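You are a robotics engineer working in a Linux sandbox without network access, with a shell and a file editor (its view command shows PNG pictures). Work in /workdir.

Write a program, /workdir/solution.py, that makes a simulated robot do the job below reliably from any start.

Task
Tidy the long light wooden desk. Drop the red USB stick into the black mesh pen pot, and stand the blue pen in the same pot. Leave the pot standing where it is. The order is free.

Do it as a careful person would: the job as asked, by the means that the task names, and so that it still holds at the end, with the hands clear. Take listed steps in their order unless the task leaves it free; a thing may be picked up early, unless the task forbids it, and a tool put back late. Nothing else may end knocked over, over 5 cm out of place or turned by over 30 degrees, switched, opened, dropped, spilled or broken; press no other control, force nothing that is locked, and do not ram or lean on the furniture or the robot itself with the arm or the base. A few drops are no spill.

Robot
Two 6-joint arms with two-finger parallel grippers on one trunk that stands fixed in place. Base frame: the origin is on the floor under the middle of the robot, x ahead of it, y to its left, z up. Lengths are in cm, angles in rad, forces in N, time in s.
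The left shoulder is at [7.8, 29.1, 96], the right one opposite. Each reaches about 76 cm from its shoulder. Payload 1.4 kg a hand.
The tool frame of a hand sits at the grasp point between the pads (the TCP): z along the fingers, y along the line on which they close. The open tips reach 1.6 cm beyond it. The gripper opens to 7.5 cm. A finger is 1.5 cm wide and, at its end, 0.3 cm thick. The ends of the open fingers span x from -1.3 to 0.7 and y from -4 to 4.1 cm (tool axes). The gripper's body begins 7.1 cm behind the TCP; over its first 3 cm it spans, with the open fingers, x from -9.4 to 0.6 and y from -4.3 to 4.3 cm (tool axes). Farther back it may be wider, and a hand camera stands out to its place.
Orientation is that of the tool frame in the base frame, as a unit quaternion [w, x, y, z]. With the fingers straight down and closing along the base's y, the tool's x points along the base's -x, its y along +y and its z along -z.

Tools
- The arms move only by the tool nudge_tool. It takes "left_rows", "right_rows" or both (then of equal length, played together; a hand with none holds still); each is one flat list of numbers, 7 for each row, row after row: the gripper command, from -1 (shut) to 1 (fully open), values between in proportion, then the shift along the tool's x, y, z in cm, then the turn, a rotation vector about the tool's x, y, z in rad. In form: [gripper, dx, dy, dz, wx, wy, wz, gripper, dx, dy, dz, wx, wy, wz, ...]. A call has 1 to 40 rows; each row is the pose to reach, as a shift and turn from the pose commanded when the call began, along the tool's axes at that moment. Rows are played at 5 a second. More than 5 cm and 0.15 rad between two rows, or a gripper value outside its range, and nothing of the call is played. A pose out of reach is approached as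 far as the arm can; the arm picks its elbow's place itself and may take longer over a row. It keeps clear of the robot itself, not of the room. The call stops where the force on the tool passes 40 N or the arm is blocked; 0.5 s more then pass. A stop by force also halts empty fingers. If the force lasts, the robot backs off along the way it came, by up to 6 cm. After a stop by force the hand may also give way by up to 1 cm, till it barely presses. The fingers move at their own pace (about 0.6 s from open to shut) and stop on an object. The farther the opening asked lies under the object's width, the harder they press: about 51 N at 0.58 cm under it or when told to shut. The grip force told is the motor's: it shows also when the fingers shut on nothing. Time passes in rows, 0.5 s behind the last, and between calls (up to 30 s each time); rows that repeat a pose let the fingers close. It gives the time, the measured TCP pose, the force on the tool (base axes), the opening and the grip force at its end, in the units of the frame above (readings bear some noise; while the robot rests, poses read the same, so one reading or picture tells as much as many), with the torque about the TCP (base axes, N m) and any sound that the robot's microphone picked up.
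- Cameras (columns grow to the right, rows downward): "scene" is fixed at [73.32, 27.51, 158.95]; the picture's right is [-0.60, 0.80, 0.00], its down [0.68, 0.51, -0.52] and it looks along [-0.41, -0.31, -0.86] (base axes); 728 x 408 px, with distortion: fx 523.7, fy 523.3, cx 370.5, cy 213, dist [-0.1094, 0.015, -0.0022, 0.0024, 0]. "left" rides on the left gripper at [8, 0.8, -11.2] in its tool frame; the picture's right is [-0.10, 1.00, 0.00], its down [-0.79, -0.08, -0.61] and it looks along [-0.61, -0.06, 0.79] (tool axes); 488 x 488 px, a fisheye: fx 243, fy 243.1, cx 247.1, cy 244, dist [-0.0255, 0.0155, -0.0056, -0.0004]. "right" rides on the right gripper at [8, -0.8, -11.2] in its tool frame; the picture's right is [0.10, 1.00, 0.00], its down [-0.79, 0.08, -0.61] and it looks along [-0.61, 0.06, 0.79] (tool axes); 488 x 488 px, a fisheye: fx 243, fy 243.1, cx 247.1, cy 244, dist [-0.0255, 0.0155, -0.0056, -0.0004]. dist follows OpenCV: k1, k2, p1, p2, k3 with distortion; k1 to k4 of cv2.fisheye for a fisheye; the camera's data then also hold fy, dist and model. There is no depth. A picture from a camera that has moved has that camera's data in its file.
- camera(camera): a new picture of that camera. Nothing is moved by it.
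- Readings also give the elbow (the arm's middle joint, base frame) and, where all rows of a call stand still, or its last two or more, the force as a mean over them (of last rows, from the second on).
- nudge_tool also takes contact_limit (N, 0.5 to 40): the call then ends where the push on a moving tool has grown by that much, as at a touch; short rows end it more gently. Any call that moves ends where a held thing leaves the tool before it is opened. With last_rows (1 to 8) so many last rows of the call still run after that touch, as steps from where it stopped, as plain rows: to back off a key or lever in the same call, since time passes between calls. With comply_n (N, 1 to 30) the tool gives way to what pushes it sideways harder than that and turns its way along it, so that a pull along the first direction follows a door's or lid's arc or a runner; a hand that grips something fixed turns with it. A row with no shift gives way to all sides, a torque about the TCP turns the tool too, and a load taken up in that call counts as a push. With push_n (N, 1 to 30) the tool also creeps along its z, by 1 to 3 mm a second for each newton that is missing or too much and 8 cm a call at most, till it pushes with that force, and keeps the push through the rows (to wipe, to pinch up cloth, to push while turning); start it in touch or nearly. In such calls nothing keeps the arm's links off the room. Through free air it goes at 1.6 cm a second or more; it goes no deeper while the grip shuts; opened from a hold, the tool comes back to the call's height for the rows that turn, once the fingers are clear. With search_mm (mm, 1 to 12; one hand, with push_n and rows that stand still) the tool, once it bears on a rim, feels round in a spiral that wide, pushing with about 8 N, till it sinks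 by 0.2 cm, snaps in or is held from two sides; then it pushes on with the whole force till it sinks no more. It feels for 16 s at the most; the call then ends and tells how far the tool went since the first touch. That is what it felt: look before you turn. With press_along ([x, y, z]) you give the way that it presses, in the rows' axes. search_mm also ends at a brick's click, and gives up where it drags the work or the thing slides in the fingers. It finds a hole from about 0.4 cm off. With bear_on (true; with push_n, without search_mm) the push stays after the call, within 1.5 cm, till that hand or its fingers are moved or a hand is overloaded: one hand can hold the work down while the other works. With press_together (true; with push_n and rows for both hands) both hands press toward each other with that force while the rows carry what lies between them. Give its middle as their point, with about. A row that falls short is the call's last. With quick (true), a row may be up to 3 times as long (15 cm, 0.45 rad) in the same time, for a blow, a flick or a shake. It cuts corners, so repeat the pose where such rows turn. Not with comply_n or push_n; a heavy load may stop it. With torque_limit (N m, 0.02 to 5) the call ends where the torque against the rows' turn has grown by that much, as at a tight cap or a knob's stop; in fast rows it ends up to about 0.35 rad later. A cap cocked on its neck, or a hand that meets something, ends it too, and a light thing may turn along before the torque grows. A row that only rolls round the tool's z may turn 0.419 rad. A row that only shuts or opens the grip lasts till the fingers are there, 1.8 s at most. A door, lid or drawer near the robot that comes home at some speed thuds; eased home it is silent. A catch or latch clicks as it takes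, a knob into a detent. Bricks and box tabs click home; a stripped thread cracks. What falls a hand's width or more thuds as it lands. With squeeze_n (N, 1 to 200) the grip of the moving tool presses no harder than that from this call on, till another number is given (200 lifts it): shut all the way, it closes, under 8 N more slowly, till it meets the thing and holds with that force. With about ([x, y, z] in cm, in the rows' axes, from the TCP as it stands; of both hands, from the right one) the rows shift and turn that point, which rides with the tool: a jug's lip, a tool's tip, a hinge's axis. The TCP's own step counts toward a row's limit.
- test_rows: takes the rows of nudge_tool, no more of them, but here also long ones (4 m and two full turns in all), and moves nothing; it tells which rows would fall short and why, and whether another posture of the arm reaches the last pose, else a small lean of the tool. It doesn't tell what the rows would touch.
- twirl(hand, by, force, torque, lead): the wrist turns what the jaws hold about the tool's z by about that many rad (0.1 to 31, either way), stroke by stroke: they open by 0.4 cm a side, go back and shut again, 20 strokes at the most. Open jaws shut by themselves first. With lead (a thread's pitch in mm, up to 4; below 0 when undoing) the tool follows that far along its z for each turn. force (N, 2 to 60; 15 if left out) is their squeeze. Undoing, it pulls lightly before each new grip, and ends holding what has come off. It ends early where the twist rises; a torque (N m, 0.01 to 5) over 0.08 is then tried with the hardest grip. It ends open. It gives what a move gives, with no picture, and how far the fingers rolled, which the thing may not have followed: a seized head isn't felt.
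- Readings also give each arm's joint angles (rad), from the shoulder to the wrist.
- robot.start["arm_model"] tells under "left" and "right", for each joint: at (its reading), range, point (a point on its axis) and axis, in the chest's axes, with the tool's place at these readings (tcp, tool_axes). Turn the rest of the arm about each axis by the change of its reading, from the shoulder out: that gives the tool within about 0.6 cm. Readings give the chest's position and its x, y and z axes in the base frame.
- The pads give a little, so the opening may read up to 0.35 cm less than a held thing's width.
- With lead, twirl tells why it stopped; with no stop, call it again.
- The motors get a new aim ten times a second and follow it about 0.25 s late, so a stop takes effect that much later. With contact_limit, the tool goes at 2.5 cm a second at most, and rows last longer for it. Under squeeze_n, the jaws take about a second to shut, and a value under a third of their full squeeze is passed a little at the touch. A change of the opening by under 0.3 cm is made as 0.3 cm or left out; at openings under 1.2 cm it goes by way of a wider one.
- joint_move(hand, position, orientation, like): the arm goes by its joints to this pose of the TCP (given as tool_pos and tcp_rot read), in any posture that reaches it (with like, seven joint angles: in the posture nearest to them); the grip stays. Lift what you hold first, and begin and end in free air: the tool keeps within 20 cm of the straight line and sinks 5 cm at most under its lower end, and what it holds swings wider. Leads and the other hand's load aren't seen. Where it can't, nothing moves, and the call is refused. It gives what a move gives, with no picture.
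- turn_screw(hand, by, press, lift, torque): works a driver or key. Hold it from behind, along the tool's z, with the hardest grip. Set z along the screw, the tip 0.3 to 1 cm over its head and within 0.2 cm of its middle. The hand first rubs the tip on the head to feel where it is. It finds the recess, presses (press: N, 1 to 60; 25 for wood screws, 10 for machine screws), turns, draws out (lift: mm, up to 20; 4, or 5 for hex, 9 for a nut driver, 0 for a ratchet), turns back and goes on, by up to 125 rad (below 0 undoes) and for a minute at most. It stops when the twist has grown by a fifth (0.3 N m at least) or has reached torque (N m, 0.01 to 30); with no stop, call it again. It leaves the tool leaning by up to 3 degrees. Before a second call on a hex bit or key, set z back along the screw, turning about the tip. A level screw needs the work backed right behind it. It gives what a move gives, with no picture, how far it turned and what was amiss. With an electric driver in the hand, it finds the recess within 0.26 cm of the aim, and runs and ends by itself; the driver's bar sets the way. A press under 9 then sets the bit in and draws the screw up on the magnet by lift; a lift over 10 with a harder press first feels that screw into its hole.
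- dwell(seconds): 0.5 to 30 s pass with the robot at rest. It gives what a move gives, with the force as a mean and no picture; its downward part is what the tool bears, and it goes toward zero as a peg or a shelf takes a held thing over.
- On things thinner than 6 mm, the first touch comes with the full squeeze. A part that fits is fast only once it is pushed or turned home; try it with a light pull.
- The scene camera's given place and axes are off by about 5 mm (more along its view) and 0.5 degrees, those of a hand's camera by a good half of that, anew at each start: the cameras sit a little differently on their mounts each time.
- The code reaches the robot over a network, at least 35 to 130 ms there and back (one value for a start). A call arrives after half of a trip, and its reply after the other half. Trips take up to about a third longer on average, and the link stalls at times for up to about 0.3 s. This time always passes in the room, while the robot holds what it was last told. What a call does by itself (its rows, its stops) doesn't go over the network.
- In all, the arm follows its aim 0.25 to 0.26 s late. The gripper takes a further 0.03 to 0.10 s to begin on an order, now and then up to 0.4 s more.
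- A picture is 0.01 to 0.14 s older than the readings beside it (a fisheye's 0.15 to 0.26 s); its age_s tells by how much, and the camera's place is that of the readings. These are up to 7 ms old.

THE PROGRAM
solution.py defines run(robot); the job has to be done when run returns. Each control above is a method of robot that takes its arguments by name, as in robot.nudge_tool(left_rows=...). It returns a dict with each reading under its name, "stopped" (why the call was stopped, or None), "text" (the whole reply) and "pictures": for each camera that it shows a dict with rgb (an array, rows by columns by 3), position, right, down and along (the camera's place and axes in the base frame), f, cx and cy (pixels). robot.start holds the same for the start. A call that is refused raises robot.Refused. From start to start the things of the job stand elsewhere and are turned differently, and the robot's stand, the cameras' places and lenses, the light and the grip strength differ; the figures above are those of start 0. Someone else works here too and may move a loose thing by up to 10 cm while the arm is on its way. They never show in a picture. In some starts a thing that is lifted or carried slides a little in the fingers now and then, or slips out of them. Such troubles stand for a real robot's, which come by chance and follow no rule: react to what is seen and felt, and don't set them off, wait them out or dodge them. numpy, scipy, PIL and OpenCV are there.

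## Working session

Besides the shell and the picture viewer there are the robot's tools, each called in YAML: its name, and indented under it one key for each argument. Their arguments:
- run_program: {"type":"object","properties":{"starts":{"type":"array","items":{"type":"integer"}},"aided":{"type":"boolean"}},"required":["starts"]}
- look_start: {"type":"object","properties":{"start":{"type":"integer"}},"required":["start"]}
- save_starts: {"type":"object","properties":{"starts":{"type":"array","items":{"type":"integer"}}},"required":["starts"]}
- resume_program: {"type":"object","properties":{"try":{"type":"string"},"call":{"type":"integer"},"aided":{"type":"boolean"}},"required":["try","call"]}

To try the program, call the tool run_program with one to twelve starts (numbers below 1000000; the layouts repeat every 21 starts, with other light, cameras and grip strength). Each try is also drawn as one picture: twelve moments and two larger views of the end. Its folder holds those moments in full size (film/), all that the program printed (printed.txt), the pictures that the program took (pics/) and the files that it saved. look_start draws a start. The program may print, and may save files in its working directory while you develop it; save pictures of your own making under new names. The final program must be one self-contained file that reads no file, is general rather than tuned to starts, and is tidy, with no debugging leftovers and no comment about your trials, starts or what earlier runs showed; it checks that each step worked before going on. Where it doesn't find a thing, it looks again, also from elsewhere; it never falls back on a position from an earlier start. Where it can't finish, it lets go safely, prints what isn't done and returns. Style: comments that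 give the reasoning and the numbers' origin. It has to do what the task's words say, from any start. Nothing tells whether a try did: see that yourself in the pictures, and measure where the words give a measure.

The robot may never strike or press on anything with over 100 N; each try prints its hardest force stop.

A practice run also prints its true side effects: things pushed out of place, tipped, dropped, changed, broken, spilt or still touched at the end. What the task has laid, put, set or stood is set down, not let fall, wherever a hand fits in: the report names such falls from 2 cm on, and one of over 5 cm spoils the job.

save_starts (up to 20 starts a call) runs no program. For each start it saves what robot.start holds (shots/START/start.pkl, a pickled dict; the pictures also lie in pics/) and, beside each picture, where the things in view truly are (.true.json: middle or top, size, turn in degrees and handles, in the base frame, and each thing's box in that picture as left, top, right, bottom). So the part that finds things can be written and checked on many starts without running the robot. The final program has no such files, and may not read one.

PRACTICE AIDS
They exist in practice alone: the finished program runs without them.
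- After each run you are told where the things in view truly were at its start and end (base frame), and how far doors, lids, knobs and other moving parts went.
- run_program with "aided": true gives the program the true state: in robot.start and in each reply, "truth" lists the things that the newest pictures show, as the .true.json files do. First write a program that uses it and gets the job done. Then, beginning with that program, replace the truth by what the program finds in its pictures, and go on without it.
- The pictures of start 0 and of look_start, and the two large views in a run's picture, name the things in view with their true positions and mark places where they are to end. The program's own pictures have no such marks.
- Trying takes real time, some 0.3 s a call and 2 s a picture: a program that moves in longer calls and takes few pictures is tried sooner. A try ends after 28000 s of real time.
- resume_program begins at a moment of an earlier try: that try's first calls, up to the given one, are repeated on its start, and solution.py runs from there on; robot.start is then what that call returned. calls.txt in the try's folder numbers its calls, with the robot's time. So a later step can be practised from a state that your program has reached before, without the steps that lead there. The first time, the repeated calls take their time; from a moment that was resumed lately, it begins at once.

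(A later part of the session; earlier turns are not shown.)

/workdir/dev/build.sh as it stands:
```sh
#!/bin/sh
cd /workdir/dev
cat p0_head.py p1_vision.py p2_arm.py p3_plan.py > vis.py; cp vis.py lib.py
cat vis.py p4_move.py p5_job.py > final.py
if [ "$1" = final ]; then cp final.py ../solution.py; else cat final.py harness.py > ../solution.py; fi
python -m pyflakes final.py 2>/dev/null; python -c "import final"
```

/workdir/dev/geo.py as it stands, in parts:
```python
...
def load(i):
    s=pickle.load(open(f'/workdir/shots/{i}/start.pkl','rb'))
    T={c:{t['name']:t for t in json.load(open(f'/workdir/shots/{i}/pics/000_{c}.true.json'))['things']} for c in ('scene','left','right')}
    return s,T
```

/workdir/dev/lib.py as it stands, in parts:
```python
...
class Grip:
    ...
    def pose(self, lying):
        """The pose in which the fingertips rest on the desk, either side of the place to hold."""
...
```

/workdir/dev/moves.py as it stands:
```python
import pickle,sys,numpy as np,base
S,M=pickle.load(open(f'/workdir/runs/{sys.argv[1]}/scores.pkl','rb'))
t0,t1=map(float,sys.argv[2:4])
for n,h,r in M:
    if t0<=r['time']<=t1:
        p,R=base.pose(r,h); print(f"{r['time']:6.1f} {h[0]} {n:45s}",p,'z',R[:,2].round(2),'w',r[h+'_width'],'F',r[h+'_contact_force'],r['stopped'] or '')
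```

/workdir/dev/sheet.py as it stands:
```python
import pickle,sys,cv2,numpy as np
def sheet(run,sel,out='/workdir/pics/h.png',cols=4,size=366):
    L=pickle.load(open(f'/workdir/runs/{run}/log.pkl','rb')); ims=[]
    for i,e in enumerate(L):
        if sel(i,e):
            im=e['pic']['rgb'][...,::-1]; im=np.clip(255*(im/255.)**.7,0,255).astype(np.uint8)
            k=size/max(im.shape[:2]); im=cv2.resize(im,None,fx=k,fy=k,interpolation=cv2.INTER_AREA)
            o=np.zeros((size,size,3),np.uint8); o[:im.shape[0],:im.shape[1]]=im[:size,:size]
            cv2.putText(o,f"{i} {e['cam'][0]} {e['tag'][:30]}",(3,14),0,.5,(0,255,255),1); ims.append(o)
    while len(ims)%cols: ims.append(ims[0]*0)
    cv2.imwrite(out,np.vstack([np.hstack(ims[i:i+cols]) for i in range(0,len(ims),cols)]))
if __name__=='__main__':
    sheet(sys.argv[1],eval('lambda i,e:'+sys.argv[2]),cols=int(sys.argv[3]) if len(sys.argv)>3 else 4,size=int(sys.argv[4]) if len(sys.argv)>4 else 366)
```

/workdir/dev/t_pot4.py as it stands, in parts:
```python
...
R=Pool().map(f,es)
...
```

run_program:
  starts: [160,161,162,163,164,165]

```text
start 160: the program ran to its end; ended at 104 s after 70 calls; force stops 0; side effects: none; picture: runs/014_start160/film.png
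truly, at the start (base frame, cm): usb stick middle [41.7, -3.3, 70.4], turned -80.0 degrees; pen pot middle [37.7, 5.4, 74.9], turned 33.0 degrees; pen middle [25.1, 5.7, 70.5], turned 46.0 degrees; aa battery middle [54.5, -11.7, 70.7], turned 45.0 degrees
truly, at the end (base frame, cm): usb stick middle [38.5, 6.1, 70.8], turned -27.0 degrees; pen pot middle [37.7, 5.4, 74.9], turned 33.0 degrees; pen middle [39.7, 3.9, 78.1], turned -37.0 degrees; pink plastic box middle [25.8, 56.9, 75.5], turned 53.0 degrees; aa battery middle [54.5, -11.7, 70.7], turned 45.0 degrees; thick old television middle [71.2, 29.2, 99.0], turned -40.0 degrees
pot believed at [36.1 13.1 79.8]
The USB stick: the pot is not where it was seen before.
The USB stick is in the pot.
The pen is in the pot.

start 161: the program ran to its end; ended at 109 s after 78 calls; force stops 0; side effects: none; picture: runs/014_start161/film.png
truly, at the start (base frame, cm): usb stick middle [49.7, -1.6, 70.4], turned -107.0 degrees; pen pot middle [31.7, -3.3, 74.9], turned 34.0 degrees; pen middle [28.0, 15.8, 70.5], turned 36.0 degrees; aa battery middle [52.7, -9.8, 70.7], turned 45.0 degrees; pink plastic box middle [29.3, 53.4, 75.5], turned 53.0 degrees
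truly, at the end (base frame, cm): usb stick middle [32.3, -3.6, 70.8], turned 113.0 degrees; pen pot middle [31.8, -3.3, 74.9], turned 34.0 degrees; pen middle [32.7, -5.6, 78.0], turned -75.0 degrees; pink plastic box middle [29.3, 53.4, 75.5], turned 53.0 degrees; aa battery middle [52.7, -9.8, 70.7], turned 45.0 degrees
pot believed at [23.8 -3.8 79.8]
The USB stick: the pot is not where it was seen before.
The USB stick is in the pot.
The pen is in the pot.

start 162: the program ran to its end; ended at 87 s after 70 calls; force stops 0; side effects: none; picture: runs/014_start162/film.png
truly, at the start (base frame, cm): usb stick middle [55.2, -12.3, 70.4], turned 17.0 degrees; pen pot middle [41.4, -6.0, 74.9], turned 9.0 degrees; pen middle [26.1, 16.8, 70.5], turned -41.0 degrees
truly, at the end (base frame, cm): usb stick middle [41.6, -6.0, 70.8], turned 77.0 degrees; pen pot middle [41.3, -6.0, 74.9], turned 9.0 degrees; pen middle [42.8, -8.1, 78.1], turned -58.0 degrees; aa battery middle [54.1, -21.8, 70.7], turned 45.0 degrees; pink plastic box middle [25.8, 56.9, 75.5], turned 53.0 degrees; thick old television middle [71.2, 29.2, 99.0], turned -40.0 degrees
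pot believed at [ 34.8 -11.8  79.8]
The USB stick: the pot is not where it was seen before.
   [robot] 37.3 heard: thud
The USB stick is in the pot.
The pen is in the pot.

start 163: the program ran to its end; ended at 127 s after 88 calls; force stops 0; side effects: none; picture: runs/014_start163/film.png
truly, at the start (base frame, cm): usb stick middle [51.8, -2.6, 70.4], turned 14.0 degrees; pen pot middle [35.0, 5.7, 74.9], turned -130.0 degrees; pen middle [26.9, 20.9, 70.5], turned -64.0 degrees; aa battery middle [55.4, -5.4, 70.7], turned 45.0 degrees
truly, at the end (base frame, cm): usb stick middle [35.2, 5.9, 70.8], turned 45.0 degrees; pen pot middle [35.0, 5.7, 74.9], turned -130.0 degrees; pen middle [34.8, 4.8, 76.3], turned 140.0 degrees; aa battery middle [55.4, -5.4, 70.7], turned 45.0 degrees; pink plastic box middle [25.8, 64.0, 75.5], turned 53.0 degrees
pot believed at [41.8  3.8 79.8]
The USB stick: the pot is not where it was seen before.
The USB stick is in the pot.
   [robot] 67.5 stopped in row 8 (left hand): the held thing left the tool; the commanded pose is now the measured one
The pen: it slipped out of the fingers.
The pen is in the pot.

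start 164: the program ran to its end; ended at 100 s after 83 calls; force stops 0; side effects: none; picture: runs/014_start164/film.png
truly, at the start (base frame, cm): usb stick middle [45.0, -21.0, 70.4], turned 132.0 degrees; pen pot middle [40.3, -2.4, 74.9], turned 104.0 degrees; pen middle [32.8, 10.5, 70.5], turned -165.0 degrees
truly, at the end (base frame, cm): usb stick middle [40.7, -2.3, 70.8], turned -97.0 degrees; pen pot middle [40.3, -2.4, 74.9], turned 104.0 degrees; pen middle [32.4, 25.3, 70.6], turned 91.0 degrees; pink plastic box middle [25.8, 56.9, 75.5], turned 53.0 degrees; aa battery middle [62.0, -19.2, 70.7], turned 45.0 degrees; thick old television middle [71.2, 29.2, 99.0], turned -40.0 degrees
pot believed at [47.3 -1.9 79.8]
The USB stick: the pot is not where it was seen before.
   [robot] 47.7 heard: thud
The USB stick is in the pot.
The pen: injected.
The pen: injected.
The pen: injected.
The pen: injected.
The pen: injected.
The pen: injected.
The pen: injected.
The pen: injected.
The pen: injected.
The pen: injected.
The pen: injected.
The pen: injected.
Not done: the pen is not in the pot.

start 165: the program ran to its end; ended at 96 s after 77 calls; force stops 0; side effects: none; picture: runs/014_start165/film.png
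truly, at the start (base frame, cm): usb stick middle [44.3, -23.8, 70.4], turned -118.0 degrees; pen pot middle [32.3, -13.5, 74.9], turned -123.0 degrees; pen middle [24.7, -0.8, 70.5], turned 15.0 degrees; aa battery middle [35.3, -45.0, 70.7], turned 0.0 degrees; white paper tissue middle [52.4, -60.4, 81.7], its own corners [[54.3, -66.0, 75.2], [51.3, -54.8, 75.4], [51.1, -52.5, 88.1], [53.2, -68.2, 88.1]], 11% lying open
truly, at the end (base frame, cm): usb stick middle [31.9, -14.2, 70.8], turned -175.0 degrees; pen pot middle [32.3, -13.5, 74.9], turned -123.0 degrees; pen middle [31.4, 25.6, 70.5], turned -116.0 degrees; aa battery middle [35.3, -45.0, 70.7], turned 0.0 degrees; pink plastic box middle [63.5, 22.0, 75.5], turned 8.0 degrees; white paper tissue middle [52.4, -60.4, 81.7], its own corners [[54.3, -66.0, 75.2], [51.3, -54.8, 75.4], [51.1, -52.5, 88.1], [53.2, -68.2, 88.1]], 11% lying open
pot believed at [38.5 -9.4 79.8]
The USB stick: the pot is not where it was seen before.
The USB stick is in the pot.
The pen: injected.
The pen: injected.
The pen: injected.
The pen: injected.
The pen: injected.
The pen: injected.
The pen: injected.
The pen: injected.
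The pen: injected.
The pen: injected.
The pen: injected.
The pen: injected.
Not done: the pen is not in the pot.
```

```bash
cd /workdir/dev && ./build.sh && tail -c 300 ../solution.py
```

```text
ind')
    _scores.append(('<'.join(n),k.name if k else '',float(sc),len(_cur[0].log)-1,b.tolist())); return b,sc
_run=run
def run(robot):
    rec=_cur[0]=_Rec(robot)
    try: _run(rec)
    finally: _pickle.dump(rec.log,open('log.pkl','wb')); _pickle.dump((_scores,rec.moves),open('scores.pkl','wb'))
```

run_program:
  starts: [210,211,212,213,214,215,216,217,218,219,220,221]

```text
start 210: the program ran to its end; ended at 83 s after 64 calls; force stops 0; side effects: none; picture: runs/015_start210/film.png
truly, at the start (base frame, cm): usb stick middle [45.0, -11.7, 70.4], turned 57.0 degrees; pen pot middle [54.7, 7.9, 74.9], turned 107.0 degrees; pen middle [36.2, 13.9, 70.5], turned -40.0 degrees
truly, at the end (base frame, cm): usb stick middle [55.6, 8.0, 70.8], turned 71.0 degrees; pen pot middle [54.8, 7.9, 74.9], turned 107.0 degrees; pen middle [55.1, 7.2, 76.3], turned -38.0 degrees; pink plastic box middle [29.3, 60.5, 75.5], turned 53.0 degrees
The USB stick is in the pot.
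The pen is in the pot.

start 211: the program ran to its end; ended at 125 s after 91 calls; force stops 0; side effects: none; picture: runs/015_start211/film.png
truly, at the start (base frame, cm): usb stick middle [56.8, -26.3, 70.4], turned 45.0 degrees; pen pot middle [37.5, -10.0, 74.9], turned 11.0 degrees; pen middle [52.7, 3.9, 70.5], turned 126.0 degrees
truly, at the end (base frame, cm): usb stick middle [38.2, -9.0, 70.8], turned 154.0 degrees; pen pot middle [37.5, -9.9, 74.9], turned 11.0 degrees; pen middle [39.6, -8.3, 78.0], turned 43.0 degrees; pink plastic box middle [25.8, 56.9, 75.5], turned 53.0 degrees; thick old television middle [71.2, 29.2, 99.0], turned -40.0 degrees
The USB stick is in the pot.
   [robot] 66.6 stopped in row 10 (right hand): the held thing left the tool; the commanded pose is now the measured one
The pen: it slipped out of the fingers.
The pen is in the pot.

start 212: the program ran to its end; ended at 96 s after 72 calls; force stops 0; side effects: none; picture: runs/015_start212/film.png
truly, at the start (base frame, cm): usb stick middle [55.9, -15.9, 70.4], turned 25.0 degrees; pen pot middle [42.1, -2.3, 74.9], turned 173.0 degrees; pen middle [33.3, 15.6, 70.5], turned -80.0 degrees; thick old television middle [67.7, 32.7, 99.0], turned -40.0 degrees
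truly, at the end (base frame, cm): usb stick middle [42.5, -1.9, 70.8], turned 27.0 degrees; pen pot middle [42.1, -2.4, 74.9], turned 173.0 degrees; pen middle [42.8, -2.4, 76.2], turned 138.0 degrees; thick old television middle [67.7, 32.7, 99.0], turned -40.0 degrees; pink plastic box middle [22.3, 60.5, 75.5], turned 53.0 degrees
The USB stick is in the pot.
The pen is in the pot.

start 213: the program ran to its end; ended at 118 s after 80 calls; force stops 0; side effects: none; picture: runs/015_start213/film.png
truly, at the start (base frame, cm): usb stick middle [51.1, -13.4, 70.4], turned -25.0 degrees; pen pot middle [39.0, -6.9, 74.9], turned -57.0 degrees; pen middle [23.5, 7.3, 70.5], turned -8.0 degrees
truly, at the end (base frame, cm): usb stick middle [39.6, -6.0, 70.8], turned 134.0 degrees; pen pot middle [39.0, -6.9, 74.9], turned -57.0 degrees; pen middle [39.3, -6.4, 76.3], turned 61.0 degrees; aa battery middle [51.9, -24.0, 70.7], turned 45.0 degrees; pink plastic box middle [25.8, 56.9, 75.5], turned 53.0 degrees; thick old television middle [71.2, 29.2, 99.0], turned -40.0 degrees
   [robot] 23.4 stopped in row 9 (right hand): the held thing left the tool; the commanded pose is now the measured one
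The USB stick: it slipped out of the fingers.
The USB stick is in the pot.
The pen is in the pot.

start 214: the program ran to its end; ended at 112 s after 79 calls; force stops 0; side effects: none; picture: runs/015_start214/film.png
truly, at the start (base frame, cm): usb stick middle [57.6, -26.2, 70.4], turned -69.0 degrees; pen pot middle [61.2, -3.0, 74.9], turned -98.0 degrees; pen middle [40.9, 2.6, 70.5], turned 15.0 degrees
truly, at the end (base frame, cm): usb stick middle [62.4, -3.4, 70.8], turned -93.0 degrees; pen pot middle [61.4, -3.0, 74.9], turned -98.0 degrees; pen middle [63.1, -4.6, 78.0], turned -57.0 degrees; pink plastic box middle [29.4, 53.4, 75.5], turned 53.0 degrees
   [robot] 45.9 heard: thud
The USB stick is in the pot.
The pen: it was moved while the hand came down.
The pen is in the pot.

start 215: the program ran to its end; ended at 90 s after 70 calls; force stops 0; side effects: none; picture: runs/015_start215/film.png
truly, at the start (base frame, cm): usb stick middle [47.5, -4.4, 70.4], turned 54.0 degrees; pen pot middle [37.5, -11.4, 74.9], turned 154.0 degrees; pen middle [20.5, 9.9, 70.5], turned 118.0 degrees; aa battery middle [59.0, -16.1, 70.7], turned 45.0 degrees; thick old television middle [67.7, 32.7, 99.0], turned -40.0 degrees
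truly, at the end (base frame, cm): usb stick middle [37.2, -11.0, 70.8], turned 59.0 degrees; pen pot middle [37.6, -11.4, 74.9], turned 154.0 degrees; pen middle [37.8, -11.8, 76.2], turned 126.0 degrees; thick old television middle [67.7, 32.7, 99.0], turned -40.0 degrees; aa battery middle [59.0, -16.1, 70.7], turned 45.0 degrees; pink plastic box middle [22.3, 60.5, 75.5], turned 53.0 degrees
The USB stick is in the pot.
The pen is in the pot.

start 216: the program ran to its end; ended at 115 s after 87 calls; force stops 0; side effects: none; picture: runs/015_start216/film.png
truly, at the start (base frame, cm): usb stick middle [56.8, -29.3, 70.4], turned -179.0 degrees; pen pot middle [46.1, -16.0, 74.9], turned 7.0 degrees; pen middle [34.2, -2.7, 70.5], turned -11.0 degrees
truly, at the end (base frame, cm): usb stick middle [46.6, -16.2, 70.8], turned -173.0 degrees; pen pot middle [46.1, -16.0, 74.9], turned 7.0 degrees; pen middle [46.5, -16.0, 76.2], turned -173.0 degrees; pink plastic box middle [25.8, 56.9, 75.5], turned 53.0 degrees; thick old television middle [71.2, 29.2, 99.0], turned -40.0 degrees
   [robot] 34.9 heard: thud
The USB stick is in the pot.
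   [robot] 60.5 stopped in row 8 (right hand): the held thing left the tool; the commanded pose is now the measured one
The pen: it slipped out of the fingers.
The pen is in the pot.

start 217: the program ran to its end; ended at 114 s after 80 calls; force stops 0; side effects: none; picture: runs/015_start217/film.png
truly, at the start (base frame, cm): usb stick middle [51.8, -15.4, 70.4], turned -7.0 degrees; pen pot middle [41.5, -0.2, 74.9], turned -51.0 degrees; pen middle [39.2, 12.7, 70.5], turned 78.0 degrees
truly, at the end (base frame, cm): usb stick middle [40.8, -0.9, 70.8], turned 141.0 degrees; pen pot middle [41.5, -0.2, 74.9], turned -51.0 degrees; pen middle [42.1, -0.2, 76.3], turned 142.0 degrees; pink plastic box middle [29.4, 60.5, 75.5], turned 53.0 degrees
The USB stick is in the pot.
The pen: it was moved while the hand came down.
The pen is in the pot.

start 218: the program ran to its end; ended at 91 s after 70 calls; force stops 0; side effects: none; picture: runs/015_start218/film.png
truly, at the start (base frame, cm): usb stick middle [53.7, -16.6, 70.4], turned -24.0 degrees; pen pot middle [52.3, -4.4, 74.9], turned 50.0 degrees; pen middle [34.1, 20.5, 70.5], turned 81.0 degrees; thick old television middle [67.7, 32.8, 99.0], turned -40.0 degrees
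truly, at the end (base frame, cm): usb stick middle [54.9, -4.8, 73.3], turned 41.0 degrees; pen pot middle [52.3, -4.4, 74.9], turned 50.0 degrees; pen middle [52.9, -4.5, 76.3], turned 137.0 degrees; thick old television middle [67.7, 32.8, 99.0], turned -40.0 degrees; pink plastic box middle [22.3, 60.5, 75.5], turned 53.0 degrees; aa battery middle [61.2, -18.3, 70.7], turned 45.0 degrees
The USB stick is in the pot.
The pen is in the pot.

start 219: the program ran to its end; ended at 116 s after 82 calls; force stops 0; side effects: none; picture: runs/015_start219/film.png
truly, at the start (base frame, cm): usb stick middle [57.2, -24.5, 70.4], turned -94.0 degrees; pen pot middle [50.1, -9.0, 74.9], turned -147.0 degrees; pen middle [43.1, 10.7, 70.5], turned 6.0 degrees
truly, at the end (base frame, cm): usb stick middle [50.3, -9.2, 70.8], turned -22.0 degrees; pen pot middle [50.2, -9.0, 74.9], turned -146.0 degrees; pen middle [51.2, -11.1, 77.9], turned -59.0 degrees; pink plastic box middle [25.8, 56.9, 75.5], turned 53.0 degrees; thick old television middle [71.2, 29.2, 99.0], turned -40.0 degrees
The USB stick: it was moved while the hand came down.
   [robot] 65.4 heard: thud
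The USB stick is in the pot.
The pen is in the pot.

start 220: the program ran to its end; ended at 195 s after 137 calls; force stops 0; side effects: none; picture: runs/015_start220/film.png
truly, at the start (base frame, cm): usb stick middle [56.1, -11.4, 70.4], turned -39.0 degrees; pen pot middle [57.0, 4.2, 74.9], turned 99.0 degrees; pen middle [36.6, 4.9, 70.5], turned -41.0 degrees
truly, at the end (base frame, cm): usb stick middle [57.5, 3.2, 70.8], turned -158.0 degrees; pen pot middle [57.1, 4.3, 74.9], turned 99.0 degrees; pen middle [58.1, 6.5, 77.3], turned 68.0 degrees
The USB stick is in the pot.
   [robot] 73.9 stopped in row 6 (right hand): the held thing left the tool; the commanded pose is now the measured one
The pen: it slipped out of the fingers.
   [robot] 103.5 stopped in row 9 (right hand): the held thing left the tool; the commanded pose is now the measured one
The pen: it slipped out of the fingers.
   [robot] 134.9 stopped in row 7 (right hand): the held thing left the tool; the commanded pose is now the measured one
The pen: it slipped out of the fingers.
The pen is in the pot.

start 221: the program ran to its end; ended at 114 s after 77 calls; force stops 0; side effects: none; picture: runs/015_start221/film.png
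truly, at the start (base frame, cm): usb stick middle [59.6, -12.2, 70.4], turned -50.0 degrees; pen pot middle [45.0, -0.6, 74.9], turned -25.0 degrees; pen middle [31.5, 3.2, 70.5], turned 76.0 degrees
truly, at the end (base frame, cm): usb stick middle [45.5, -1.2, 71.3], turned 0.0 degrees; pen pot middle [45.0, -0.5, 74.9], turned -25.0 degrees; pen middle [45.6, -0.8, 76.3], turned -36.0 degrees; pink plastic box middle [29.4, 53.4, 75.5], turned 53.0 degrees; aa battery middle [59.6, -23.4, 70.7], turned 45.0 degrees
The USB stick is in the pot.
The pen: it was moved while the hand came down.
The pen is in the pot.
```

run_program:
  starts: [222,223,224,225,226,227,228,229,230,236,243,247]

```text
start 222: the program ran to its end; ended at 98 s after 70 calls; force stops 0; side effects: none; picture: runs/016_start222/film.png
truly, at the start (base frame, cm): usb stick middle [56.3, -10.9, 70.4], turned -5.0 degrees; pen pot middle [53.0, -0.9, 74.9], turned -6.0 degrees; pen middle [62.0, 12.6, 70.5], turned 116.0 degrees
truly, at the end (base frame, cm): usb stick middle [53.1, -0.6, 70.8], turned 34.0 degrees; pen pot middle [53.0, -0.9, 74.9], turned -6.0 degrees; pen middle [54.9, -2.6, 78.0], turned -36.0 degrees
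The USB stick is in the pot.
The pen is in the pot.

start 223: the program ran to its end; ended at 92 s after 66 calls; force stops 0; side effects: none; picture: runs/016_start223/film.png
truly, at the start (base frame, cm): usb stick middle [41.7, -3.3, 70.4], turned -80.0 degrees; pen pot middle [37.7, 5.4, 74.9], turned 33.0 degrees; pen middle [25.1, 5.7, 70.5], turned 46.0 degrees; aa battery middle [54.5, -11.7, 70.7], turned 45.0 degrees
truly, at the end (base frame, cm): usb stick middle [37.7, 4.9, 71.3], turned -100.0 degrees; pen pot middle [37.7, 5.4, 74.9], turned 33.0 degrees; pen middle [38.2, 5.1, 76.3], turned -28.0 degrees; pink plastic box middle [25.8, 56.9, 75.5], turned 53.0 degrees; aa battery middle [54.5, -11.7, 70.7], turned 45.0 degrees; thick old television middle [71.2, 29.2, 99.0], turned -40.0 degrees
The USB stick is in the pot.
The pen is in the pot.

start 224: the program ran to its end; ended at 101 s after 72 calls; force stops 0; side effects: none; picture: runs/016_start224/film.png
truly, at the start (base frame, cm): usb stick middle [49.7, -1.6, 70.4], turned -107.0 degrees; pen pot middle [31.7, -3.3, 74.9], turned 34.0 degrees; pen middle [28.0, 15.8, 70.5], turned 36.0 degrees; aa battery middle [52.7, -9.8, 70.7], turned 45.0 degrees
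truly, at the end (base frame, cm): usb stick middle [32.4, -3.8, 71.3], turned 105.0 degrees; pen pot middle [31.8, -3.3, 74.9], turned 34.0 degrees; pen middle [31.5, -4.1, 76.3], turned -78.0 degrees; pink plastic box middle [29.4, 53.4, 75.5], turned 53.0 degrees; aa battery middle [52.7, -9.8, 70.7], turned 45.0 degrees
   [robot] 43.1 heard: thud
The USB stick is in the pot.
The pen is in the pot.

start 225: the program ran to its end; ended at 100 s after 77 calls; force stops 0; side effects: none; picture: runs/016_start225/film.png
truly, at the start (base frame, cm): usb stick middle [55.2, -12.3, 70.4], turned 17.0 degrees; pen pot middle [41.4, -6.0, 74.9], turned 9.0 degrees; pen middle [26.1, 16.8, 70.5], turned -41.0 degrees
truly, at the end (base frame, cm): usb stick middle [42.1, -5.3, 70.8], turned -48.0 degrees; pen pot middle [41.1, -6.1, 74.9], turned 8.0 degrees; pen middle [42.2, -7.8, 77.0], turned -52.0 degrees; aa battery middle [54.1, -21.8, 70.7], turned 45.0 degrees; pink plastic box middle [25.8, 56.9, 75.5], turned 53.0 degrees; thick old television middle [71.2, 29.2, 99.0], turned -40.0 degrees
The USB stick: it was moved while the hand came down.
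   [robot] 48.0 heard: thud
The USB stick is in the pot.
The pen is in the pot.

start 226: the program ran to its end; ended at 115 s after 81 calls; force stops 0; side effects: none; picture: runs/016_start226/film.png
truly, at the start (base frame, cm): usb stick middle [51.8, -2.6, 70.4], turned 14.0 degrees; pen pot middle [35.0, 5.7, 74.9], turned -130.0 degrees; pen middle [26.9, 20.9, 70.5], turned -64.0 degrees; thick old television middle [71.2, 36.3, 99.0], turned -40.0 degrees
truly, at the end (base frame, cm): usb stick middle [35.6, 5.4, 70.8], turned -47.0 degrees; pen pot middle [35.0, 5.7, 74.9], turned -130.0 degrees; pen middle [35.4, 5.2, 76.2], turned 121.0 degrees; aa battery middle [55.4, -5.4, 70.7], turned 45.0 degrees; pink plastic box middle [25.8, 64.0, 75.5], turned 53.0 degrees
The USB stick: it was moved while the hand came down.
The USB stick is in the pot.
The pen is in the pot.

start 227: the program ran to its end; ended at 99 s after 72 calls; force stops 0; side effects: none; picture: runs/016_start227/film.png
truly, at the start (base frame, cm): usb stick middle [45.0, -21.0, 70.4], turned 132.0 degrees; pen pot middle [40.3, -2.4, 74.9], turned 104.0 degrees; pen middle [32.8, 10.5, 70.5], turned -165.0 degrees
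truly, at the end (base frame, cm): usb stick middle [41.4, -3.4, 71.3], turned -130.0 degrees; pen pot middle [40.3, -2.4, 74.9], turned 104.0 degrees; pen middle [40.8, -2.6, 76.3], turned 132.0 degrees; pink plastic box middle [25.8, 56.9, 75.5], turned 53.0 degrees; aa battery middle [62.0, -19.2, 70.7], turned 45.0 degrees; thick old television middle [71.2, 29.2, 99.0], turned -40.0 degrees
The USB stick is in the pot.
The pen is in the pot.

start 228: the program ran to its end; ended at 89 s after 71 calls; force stops 0; side effects: none; picture: runs/016_start228/film.png
truly, at the start (base frame, cm): usb stick middle [44.3, -23.8, 70.4], turned -118.0 degrees; pen pot middle [32.3, -13.5, 74.9], turned -123.0 degrees; pen middle [24.7, -0.8, 70.5], turned 15.0 degrees; aa battery middle [35.3, -45.0, 70.7], turned 0.0 degrees; white paper tissue middle [52.4, -60.4, 81.7], its own corners [[54.3, -66.0, 75.2], [51.3, -54.8, 75.4], [51.1, -52.5, 88.1], [53.2, -68.2, 88.1]], 11% lying open
truly, at the end (base frame, cm): usb stick middle [32.0, -14.7, 70.8], turned -28.0 degrees; pen pot middle [32.3, -13.5, 74.9], turned -123.0 degrees; pen middle [32.3, -14.2, 76.2], turned -96.0 degrees; aa battery middle [35.3, -45.0, 70.7], turned 0.0 degrees; pink plastic box middle [63.5, 22.0, 75.5], turned 8.0 degrees; white paper tissue middle [52.4, -60.4, 81.7], its own corners [[54.3, -66.0, 75.2], [51.3, -54.8, 75.4], [51.1, -52.5, 88.1], [53.2, -68.2, 88.1]], 11% lying open
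The USB stick is in the pot.
The pen is in the pot.

start 229: the program ran to its end; ended at 110 s after 79 calls; force stops 0; side effects: none; picture: runs/016_start229/film.png
truly, at the start (base frame, cm): usb stick middle [59.1, -16.8, 70.4], turned 108.0 degrees; pen pot middle [45.3, -10.1, 74.9], turned 131.0 degrees; pen middle [46.8, 8.1, 70.5], turned -133.0 degrees
truly, at the end (base frame, cm): usb stick middle [45.4, -11.1, 70.8], turned -15.0 degrees; pen pot middle [45.4, -10.1, 74.9], turned 131.0 degrees; pen middle [46.9, -12.1, 78.0], turned -50.0 degrees; pink plastic box middle [29.4, 53.4, 75.5], turned 53.0 degrees
The USB stick is in the pot.
The pen is in the pot.

start 230: the program ran to its end; ended at 93 s after 70 calls; force stops 0; side effects: none; picture: runs/016_start230/film.png
truly, at the start (base frame, cm): usb stick middle [58.5, -22.1, 70.4], turned -67.0 degrees; pen pot middle [46.7, 3.5, 74.9], turned -12.0 degrees; pen middle [33.3, 19.7, 70.5], turned 2.0 degrees
truly, at the end (base frame, cm): usb stick middle [47.5, 2.8, 70.8], turned 159.0 degrees; pen pot middle [47.0, 3.3, 74.9], turned -12.0 degrees; pen middle [49.0, 2.1, 78.0], turned -25.0 degrees; pink plastic box middle [29.4, 60.5, 75.5], turned 53.0 degrees
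The USB stick is in the pot.
The pen is in the pot.

start 236: the program ran to its end; ended at 95 s after 74 calls; force stops 0; side effects: none; picture: runs/016_start236/film.png
truly, at the start (base frame, cm): usb stick middle [47.5, -4.4, 70.4], turned 54.0 degrees; pen pot middle [37.5, -11.4, 74.9], turned 154.0 degrees; pen middle [20.5, 9.9, 70.5], turned 118.0 degrees; aa battery middle [59.0, -16.1, 70.7], turned 45.0 degrees; thick old television middle [67.7, 32.7, 99.0], turned -40.0 degrees
truly, at the end (base frame, cm): usb stick middle [37.3, -11.1, 70.8], turned -9.0 degrees; pen pot middle [37.6, -11.4, 74.9], turned 154.0 degrees; pen middle [38.1, -11.6, 76.2], turned 126.0 degrees; thick old television middle [67.7, 32.7, 99.0], turned -40.0 degrees; pink plastic box middle [22.3, 60.5, 75.5], turned 53.0 degrees; aa battery middle [59.0, -16.1, 70.7], turned 45.0 degrees
   [robot] 43.2 heard: thud
The USB stick is in the pot.
The pen is in the pot.

start 243: the program ran to its end; ended at 105 s after 75 calls; force stops 0; side effects: none; picture: runs/016_start243/film.png
truly, at the start (base frame, cm): usb stick middle [56.3, -10.9, 70.4], turned -5.0 degrees; pen pot middle [53.0, -0.9, 74.9], turned -6.0 degrees; pen middle [62.0, 12.6, 70.5], turned 116.0 degrees
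truly, at the end (base frame, cm): usb stick middle [53.3, -2.2, 70.8], turned -4.0 degrees; pen pot middle [53.1, -1.0, 74.9], turned -6.0 degrees; pen middle [54.9, -2.7, 78.0], turned -33.0 degrees
The USB stick: it was moved while the hand came down.
The USB stick is in the pot.
The pen is in the pot.

start 247: the program ran to its end; ended at 219 s after 137 calls; force stops 1, the hardest at 40 N; side effects: none; picture: runs/016_start247/film.png
truly, at the start (base frame, cm): usb stick middle [51.8, -2.6, 70.4], turned 14.0 degrees; pen pot middle [35.0, 5.7, 74.9], turned -130.0 degrees; pen middle [26.9, 20.9, 70.5], turned -64.0 degrees; thick old television middle [71.2, 36.3, 99.0], turned -40.0 degrees
truly, at the end (base frame, cm): usb stick middle [34.5, 5.0, 71.3], turned -28.0 degrees; pen pot middle [35.0, 5.7, 74.9], turned -130.0 degrees; pen middle [34.4, 4.9, 76.3], turned 118.0 degrees; aa battery middle [55.4, -5.4, 70.7], turned 45.0 degrees; pink plastic box middle [25.8, 64.0, 75.5], turned 53.0 degrees
The USB stick: it was moved while the hand came down.
The USB stick is in the pot.
The pen: the left arm did not get through its move (stopped in row 1 (left hand): the force on the tool passed its limit at 40 N (the readings are from after the stop); the commanded pose is now the measured one).
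The pen: it does not show under the hand.
The pen: it is nowhere to be seen.
The pen: it does not show under the hand.
The pen is in the pot.
```

```bash
cd /workdir/dev && python moves.py 016_start247 60 175 | cut -c1-170; python - <<'E'
import pickle
S,M=pickle.load(open('/workdir/runs/016_start247/scores.pkl','rb'))
import numpy as np
for f,k,sc,i,b in S:
    if i>=12: print(i,f,k,round(sc,2),np.round(b,1))
E
python sheet.py 016_start247 "i>=15 and i<39" 6 300
```

```text
  61.7 l travel<rest<withdraw                          [29.61 26.81 99.27] z [ 0.32 -0.21 -0.92] w 3.02 F [4.2, -0.9, 3.0] 
  68.4 l travel<go<go_to_pose<hover<pick               [26.59 24.34 87.3 ] z [-0.01 -0.22 -0.98] w 3.02 F [-2.6, -1.3, 1.0] 
  70.9 l travel<go<go_to_pose<hover<pick               [25.7  25.2  83.94] z [-0.09 -0.24 -0.97] w 3.02 F [2.7, -1.7, 0.4] 
  72.7 l shift<steer<pick                              [25.13 25.12 83.05] z [-0.1  -0.24 -0.96] w 3.02 F [1.4, 0.1, 1.5] 
  74.5 l shift<steer<pick                              [25.06 25.26 74.3 ] z [-0.1  -0.24 -0.96] w 3.02 F [-1.5, 0.1, 2.8] 
  75.7 l shift<steer<pick                              [24.83 25.31 74.28] z [-0.11 -0.25 -0.96] w 3.02 F [-3.0, -2.4, 3.6] 
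  77.2 l shift<touch_down<pick                         [24.61 25.26 72.5 ] z [-0.12 -0.25 -0.96] w 3.02 F [-1.8, -1.5, 3.4] 
  78.0 l shift<sink<touch_down<pick                    [24.72 25.27 72.12] z [-0.12 -0.25 -0.96] w 3.02 F [-0.7, 0.0, 3.7] 
  79.3 l shift<sink<touch_down<pick                    [24.66 25.16 72.11] z [-0.12 -0.25 -0.96] w 3.31 F [-2.1, 2.1, 11.7] 
  80.2 l shift<sink<touch_down<pick                    [24.67 25.2  72.09] z [-0.12 -0.26 -0.96] w 3.29 F [-3.7, 4.1, 19.2] 
  81.8 l set_opening<pick<<module>                     [25.31 25.42 71.9 ] z [-0.09 -0.25 -0.96] w 1.58 F [-1.9, 3.0, 13.9] 
  82.6 l shift<sink<touch_down<pick                    [25.33 25.43 71.86] z [-0.09 -0.26 -0.96] w 1.56 F [-3.6, 4.9, 22.2] 
  83.4 l shift<sink<touch_down<pick                    [25.33 25.47 71.79] z [-0.1  -0.27 -0.96] w 1.56 F [-4.2, 8.8, 30.8] 
  84.3 l set_opening<pick<<module>                     [25.41 25.45 71.94] z [-0.1  -0.27 -0.96] w 1.13 F [-0.4, 0.1, -0.1] stopped in row 1 (left hand): the force on the
  86.7 l shift<back_off<recover                        [25.2  25.41 84.26] z [-0.1  -0.27 -0.96] w 1.13 F [1.5, -1.3, -2.8] 
  92.2 l travel<go<look_closely<locate                 [25.16 21.44 90.06] z [-0.05 -0.04 -1.  ] w 1.15 F [-2.4, 0.6, -1.2] 
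  94.8 l travel<go<look_closely<locate                 [26.44 20.4  92.24] z [ 0. -0. -1.] w 1.15 F [-4.4, 2.5, -1.5] 
  97.9 l travel<go<look_closely<locate                 [42.76  2.93 91.27] z [ 0.23 -0.13 -0.97] w 1.15 F [-5.8, 4.5, -2.7] 
 100.6 l travel<go<look_closely<locate                 [ 42.42 -15.3   89.23] z [ 0.26 -0.42 -0.87] w 1.15 F [-10.1, 11.8, -3.0] 
 105.8 l travel<rest<go<go_to_pose<hover               [29.53 26.51 99.11] z [ 0.33 -0.2  -0.92] w 1.15 F [3.6, -2.0, 2.3] 
 109.7 r travel<go<go_to_pose<hover<pick               [ 55.24 -50.16  84.46] z [ 0.3  -0.18 -0.94] w 3.19 F [-13.4, 5.6, -0.5] 
 111.5 r travel<go<look_closely<locate                 [ 49.95 -47.95  89.29] z [ 0.43 -0.25 -0.87] w 3.19 F [6.1, -3.0, 0.4] 
 116.3 r travel<go<look_closely<locate                 [43.68 -2.9  91.37] z [ 0.24  0.12 -0.96] w 3.19 F [-7.8, -6.5, -2.6] 
 119.1 r travel<go<look_closely<locate                 [ 42.58 -24.86  90.91] z [ 0.26 -0.01 -0.97] w 3.19 F [6.8, 2.2, 0.5] 
 123.7 r travel<go<look_closely<locate                 [43.28 15.35 89.58] z [ 0.27  0.43 -0.86] w 3.19 F [2.8, 2.7, 1.7] 
 130.6 r travel<go<look_closely<locate                 [ 2.860e+01 -4.000e-02  9.198e+01] z [ 0.01  0.   -1.  ] w 3.19 F [-4.4, -8.5, -1.8] 
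 134.4 r travel<go<look_closely<locate                 [ 28.51 -24.78  91.81] z [ 0.   -0.01 -1.  ] w 3.19 F [2.0, 1.5, 1.3] 
 136.9 r travel<rest<go<look_closely<locate            [ 29.64 -26.56  98.96] z [ 0.32  0.2  -0.92] w 3.19 F [1.6, 1.1, 1.4] 
 139.2 l travel<go<look_closely<locate                 [28.03 24.95 92.01] z [ 0.02 -0.   -1.  ] w 1.15 F [1.0, 1.1, 0.6] 
 141.9 l travel<rest<locate                            [29.   26.7  98.54] z [ 0.31 -0.2  -0.93] w 1.15 F [-0.1, 0.3, -3.1] 
 146.8 l travel<go<go_to_pose<hover<pick               [60.15  2.35 84.21] z [ 0.65 -0.05 -0.76] w 3.24 F [3.5, -0.9, 0.3] 
 153.8 l travel<go<look_closely<locate                 [56.4   8.07 89.86] z [ 0.43 -0.25 -0.87] w 3.24 F [2.6, 0.2, 1.1] 
 156.2 l travel<go<look_closely<locate                 [38.32  5.29 88.63] z [ 0.43 -0.24 -0.87] w 3.24 F [5.6, -4.6, -0.9] 
 159.2 l travel<go<look_closely<locate                 [ 42.32 -15.45  89.49] z [ 0.27 -0.43 -0.86] w 3.24 F [-7.9, 10.4, -2.0] 
 163.6 l travel<go<look_closely<locate                 [42.27 24.71 90.78] z [ 0.26 -0.   -0.97] w 3.24 F [4.6, -1.9, 0.1] 
 167.5 l travel<go<look_closely<locate                 [27.89  0.14 92.03] z [ 0.01  0.   -1.  ] w 3.24 F [-4.2, 7.9, -1.8] 
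 170.8 l travel<rest<go<look_closely<locate            [29.14 26.69 98.96] z [ 0.32 -0.21 -0.93] w 3.24 F [3.2, -2.0, 0.8] 
 173.1 r travel<go<look_closely<locate                 [ 28.49 -24.98  92.09] z [ 0.02  0.   -1.  ] w 3.19 F [-0.5, -0.3, 1.8] 
12 find_lying<sight_again<pick USB stick 0.78 [50.1  3.4 70.5  0.2]
13 fit_pot<sight_pot<place  2.69 [34.6  5.6 80.3 -0.   0. ]
14 fit_pot<place<put_in_pot  2.68 [34.8  5.8 80.  -0.   0. ]
15 fit_pot<sight_pot<shows_in_pot  2.59 [34.5  5.4 80.2 -0.   0. ]
16 find_lying<locate<put_in_pot pen 0.55 [26.8 22.3 70.5  5.2]
17 find_lying<sight_again<hover pen 0.84 [26.1 22.4 70.5  5.2]
17 fit_pot<sight_pot<hover  1.08 [34.1  7.1 77.8 -0.1  0.3]
18 find_lying<sight_again<pick pen 0.86 [25.8 22.4 70.5  5.1]
19 find_lying<locate<put_in_pot pen 0.44 [24.  19.  70.5  2.4]
20 find_lying<locate<put_in_pot pen 0.44 [46.1 -1.2 70.5  2.9]
21 find_lying<locate<put_in_pot pen 0.4 [ 61.1 -54.3  70.5   2.6]
22 find_lying<sight_again<hover pen 0.2 [ 75.2 -50.2  70.5   4.9]
23 find_lying<locate<put_in_pot pen 0.22 [ 64.4 -45.9  70.5   0.6]
24 find_lying<locate<put_in_pot pen 0.23 [85.4 18.6 70.5  3.9]
25 find_lying<locate<put_in_pot pen 0.19 [ 61.3 -36.4  70.5   1.2]
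26 find_lying<locate<put_in_pot pen 0.22 [65.5 36.9 70.5  4. ]
27 find_lying<locate<put_in_pot pen 0.22 [85.6 18.5 70.5  0.2]
28 find_lying<locate<put_in_pot pen 0.18 [67.5 29.5 70.5  3.8]
29 find_lying<locate<put_in_pot pen 0.44 [26.8 23.2 70.5  3.4]
30 find_lying<locate<put_in_pot pen 0.23 [16.   5.2 70.5  6. ]
31 find_lying<locate<put_in_pot pen 0.46 [68.3  2.6 70.5  3.2]
33 find_lying<locate<put_in_pot pen 0.16 [ 64.5 -69.5  70.5   1.9]
34 find_lying<locate<put_in_pot pen 0.15 [ 51.8 -65.9  70.5   1.7]
35 find_lying<locate<put_in_pot pen 0.18 [ 19.7 -70.1  70.5   4.6]
36 find_lying<locate<put_in_pot pen 0.28 [29.4 27.5 70.5  6. ]
37 find_lying<locate<put_in_pot pen 0.15 [32.9 26.5 70.5  0.2]
38 find_lying<locate<put_in_pot pen 0.47 [30.7 23.7 70.5  2.9]
39 find_lying<sight_again<hover pen 0.77 [27.4 27.5 70.5  2.8]
40 find_lying<sight_again<hover pen 0.77 [27.2 27.5 70.5  2.9]
41 find_lying<sight_again<pick pen 0.82 [27.2 27.6 70.5  2.9]
42 pen_in_hand<check_hold<place  0.83 [-0.2  0.1 -0.2 -0. ]
43 fit_pot<sight_pot<place  2.43 [34.9  5.6 80.  -0.   0. ]
44 pen_in_hand<check_hold<place  0.85 [-0.2 -0.  -0.1  0. ]
45 fit_pot<place<put_in_pot  1.7 [35.2  5.8 79.9 -0.1  0.1]
46 fit_pot<sight_pot<shows_in_pot  2.51 [34.5  5.4 80.2 -0.   0. ]
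46 seen_in_pot<shows_in_pot<put_in_pot pen 0.58 [ 2.4  4.9 -0.5 -1. ]
```

View /workdir/pics/h.png

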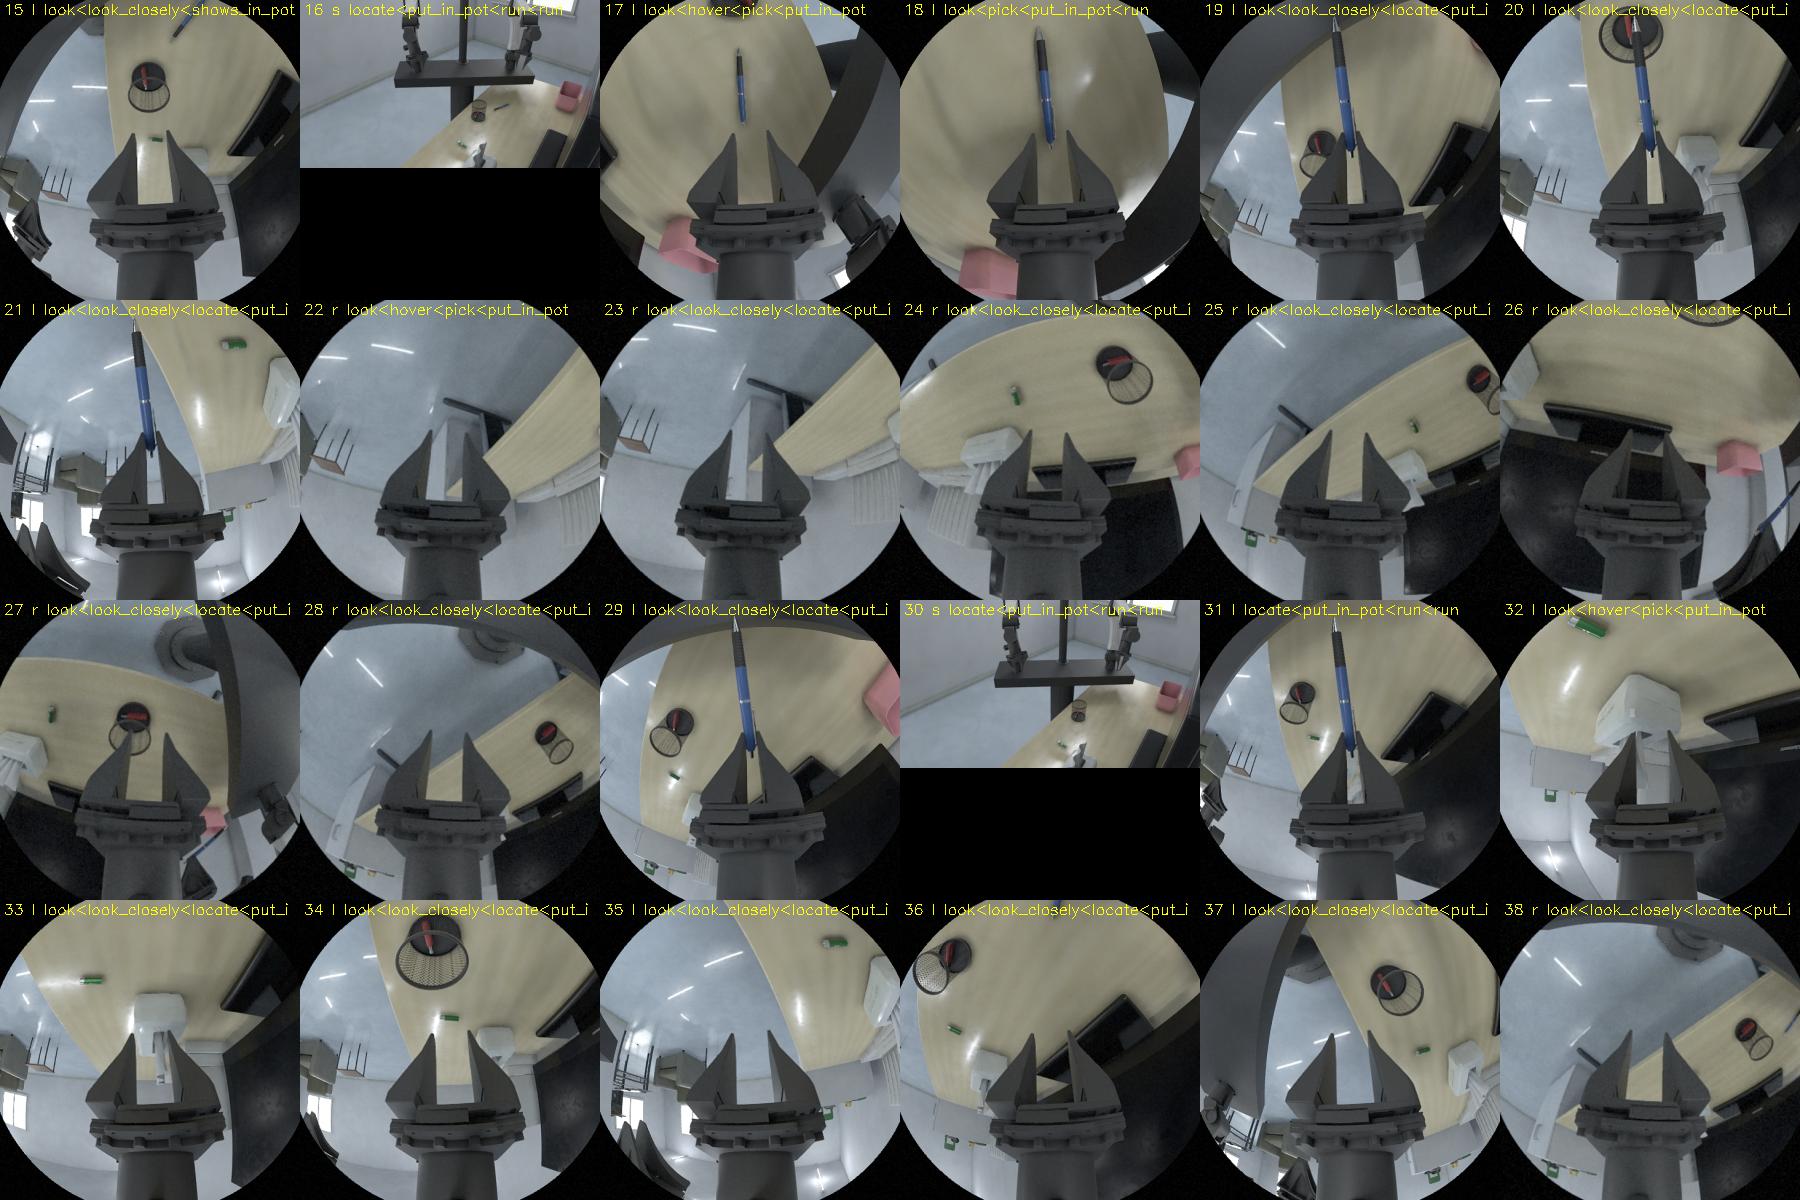

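```bash
cd /workdir/dev && cat > t_touch.py <<'E'
import pickle,glob,sys,numpy as np,base
peak=[]
for d in sorted(glob.glob('/workdir/runs/'+sys.argv[1])):
    S,M=pickle.load(open(d+'/scores.pkl','rb')); seq=[]
    for n,h,r in M+[('','left',None)]:
        if ('touch_down<pick' in n or 'set_opening<pick' in n):
            seq.append(('c' if 'set_op' in n else 's',r[h+'_tool_pos'][2],r[h+'_contact_force'][2],r[h+'_width'])); R=base.pose(r,h)[1]
        elif seq:
            side=np.degrees(np.arcsin(R[2,1])); peak.append(max(s[2] for s in seq))
            if abs(side)>9 or peak[-1]>14 or seq[-1][0]=='c' and seq[-2][0]=='c': print(d[-12:],f'side {side:.0f}',' '.join(f"{k}{z:.2f}/{f:.0f}"+(f"w{w}" if k=='c' else '') for k,z,f,w in seq))
            seq=[]
print(len(peak),np.percentile(peak,[10,50,90,100]))
E
python t_touch.py '01[1-6]*'
```

```text
011_start106 side 26 s72.55/4 s72.52/5 s72.49/7 c72.70/6w0.0 c72.55/4w3.2
011_start106 side 26 s72.56/4 s72.53/5 s72.51/6 c72.68/6w0.0 c72.53/6w3.18
011_start106 side 24 s72.56/3 s72.54/3 s72.50/6 c72.28/3w0.82
011_start106 side 24 s72.51/4 s72.48/6 c72.16/4w0.83
011_start117 side 12 s74.09/0 s73.52/2 s72.93/2 s72.65/1 s72.42/2 s72.41/4 c72.29/3w1.12
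011_start118 side -11 s71.89/2 s71.73/6 s71.71/11 c71.45/6w0.84
011_start119 side -18 s73.52/7 s73.49/6 s73.45/8 c73.10/7w0.81
012_start127 side -19 s72.44/2 s71.91/3 s71.89/3 s71.86/6 c71.62/4w1.62 s71.60/6 s71.58/8 c71.52/4w0.84
012_start128 side -23 s72.44/3 s72.40/6 s72.37/8 c72.11/6w2.36 s72.07/8 s71.99/14 c71.60/8w0.0 c72.24/12w3.94
012_start138 side 12 s72.51/-1 s72.32/1 s71.99/2 s71.96/3 s71.94/5 c71.78/5w2.4 s71.76/6 s71.74/9 c71.81/7w1.7
013_start155 side 12 s73.55/2 s73.03/2 s72.73/1 s72.26/4 s72.23/5 s72.21/6 c72.10/6w2.4 s72.06/7 s72.02/8 c72.01/7w1.76
013_start156 side 14 s73.41/2 s73.26/3 s72.97/4 s72.93/5 s72.91/6 c72.77/5w2.42 s72.72/8 s72.69/8 c72.92/6w1.72
013_start158 side -13 s72.58/3 s72.09/2 s71.72/2 s71.72/4 s71.68/6 c71.48/6w2.41 s71.46/8 s71.46/10 c71.48/6w1.75
014_start163 side 4 s72.27/2 s71.90/2 s71.85/11 s71.82/17 c71.68/13w1.12
014_start163 side 5 s72.33/2 s71.95/3 s71.89/12 s71.87/18 c71.76/14w1.06
015_start211 side -19 s72.31/3 s72.13/4 s72.12/5 s72.11/6 c71.83/5w1.61 s71.81/6 s71.81/8 c71.74/6w0.8
015_start211 side -12 s72.61/1 s72.22/3 s72.19/5 s72.21/4 c72.03/4w1.61 s72.01/6 s72.02/6 c71.93/6w0.8
015_start212 side -2 s72.67/2 s72.32/2 s71.95/2 s71.80/6 s71.76/10 s71.73/14 c71.69/10w0.89
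016_start225 side 12 s72.71/2 s72.22/4 s72.18/5 s72.19/5 c72.00/6w2.4 s71.98/7 s71.95/8 c72.01/5w1.68
016_start226 side 11 s72.34/1 s72.04/6 s72.01/14 s71.96/24 c71.81/18w1.62 s71.78/27 s71.69/31 c71.61/32w1.11
016_start229 side -13 s73.20/2 s72.59/1 s72.35/4 s72.34/4 s72.30/5 c72.27/3w2.42 s72.25/5 s72.21/7 c72.15/6w1.76
016_start236 side -12 s74.05/1 s73.47/2 s73.06/2 s72.67/3 s72.36/5 s72.33/4 s72.31/6 c72.16/6w2.42 s72.13/7 s72.10/8 c72.20/8w1.71
016_start247 side 12 s72.50/3 s72.12/4 s72.11/12 s72.09/19 c71.90/14w1.58 s71.86/22 s71.79/31 c71.94/-0w1.13
150 [ 4.3   6.4  10.51 31.9 ]
```

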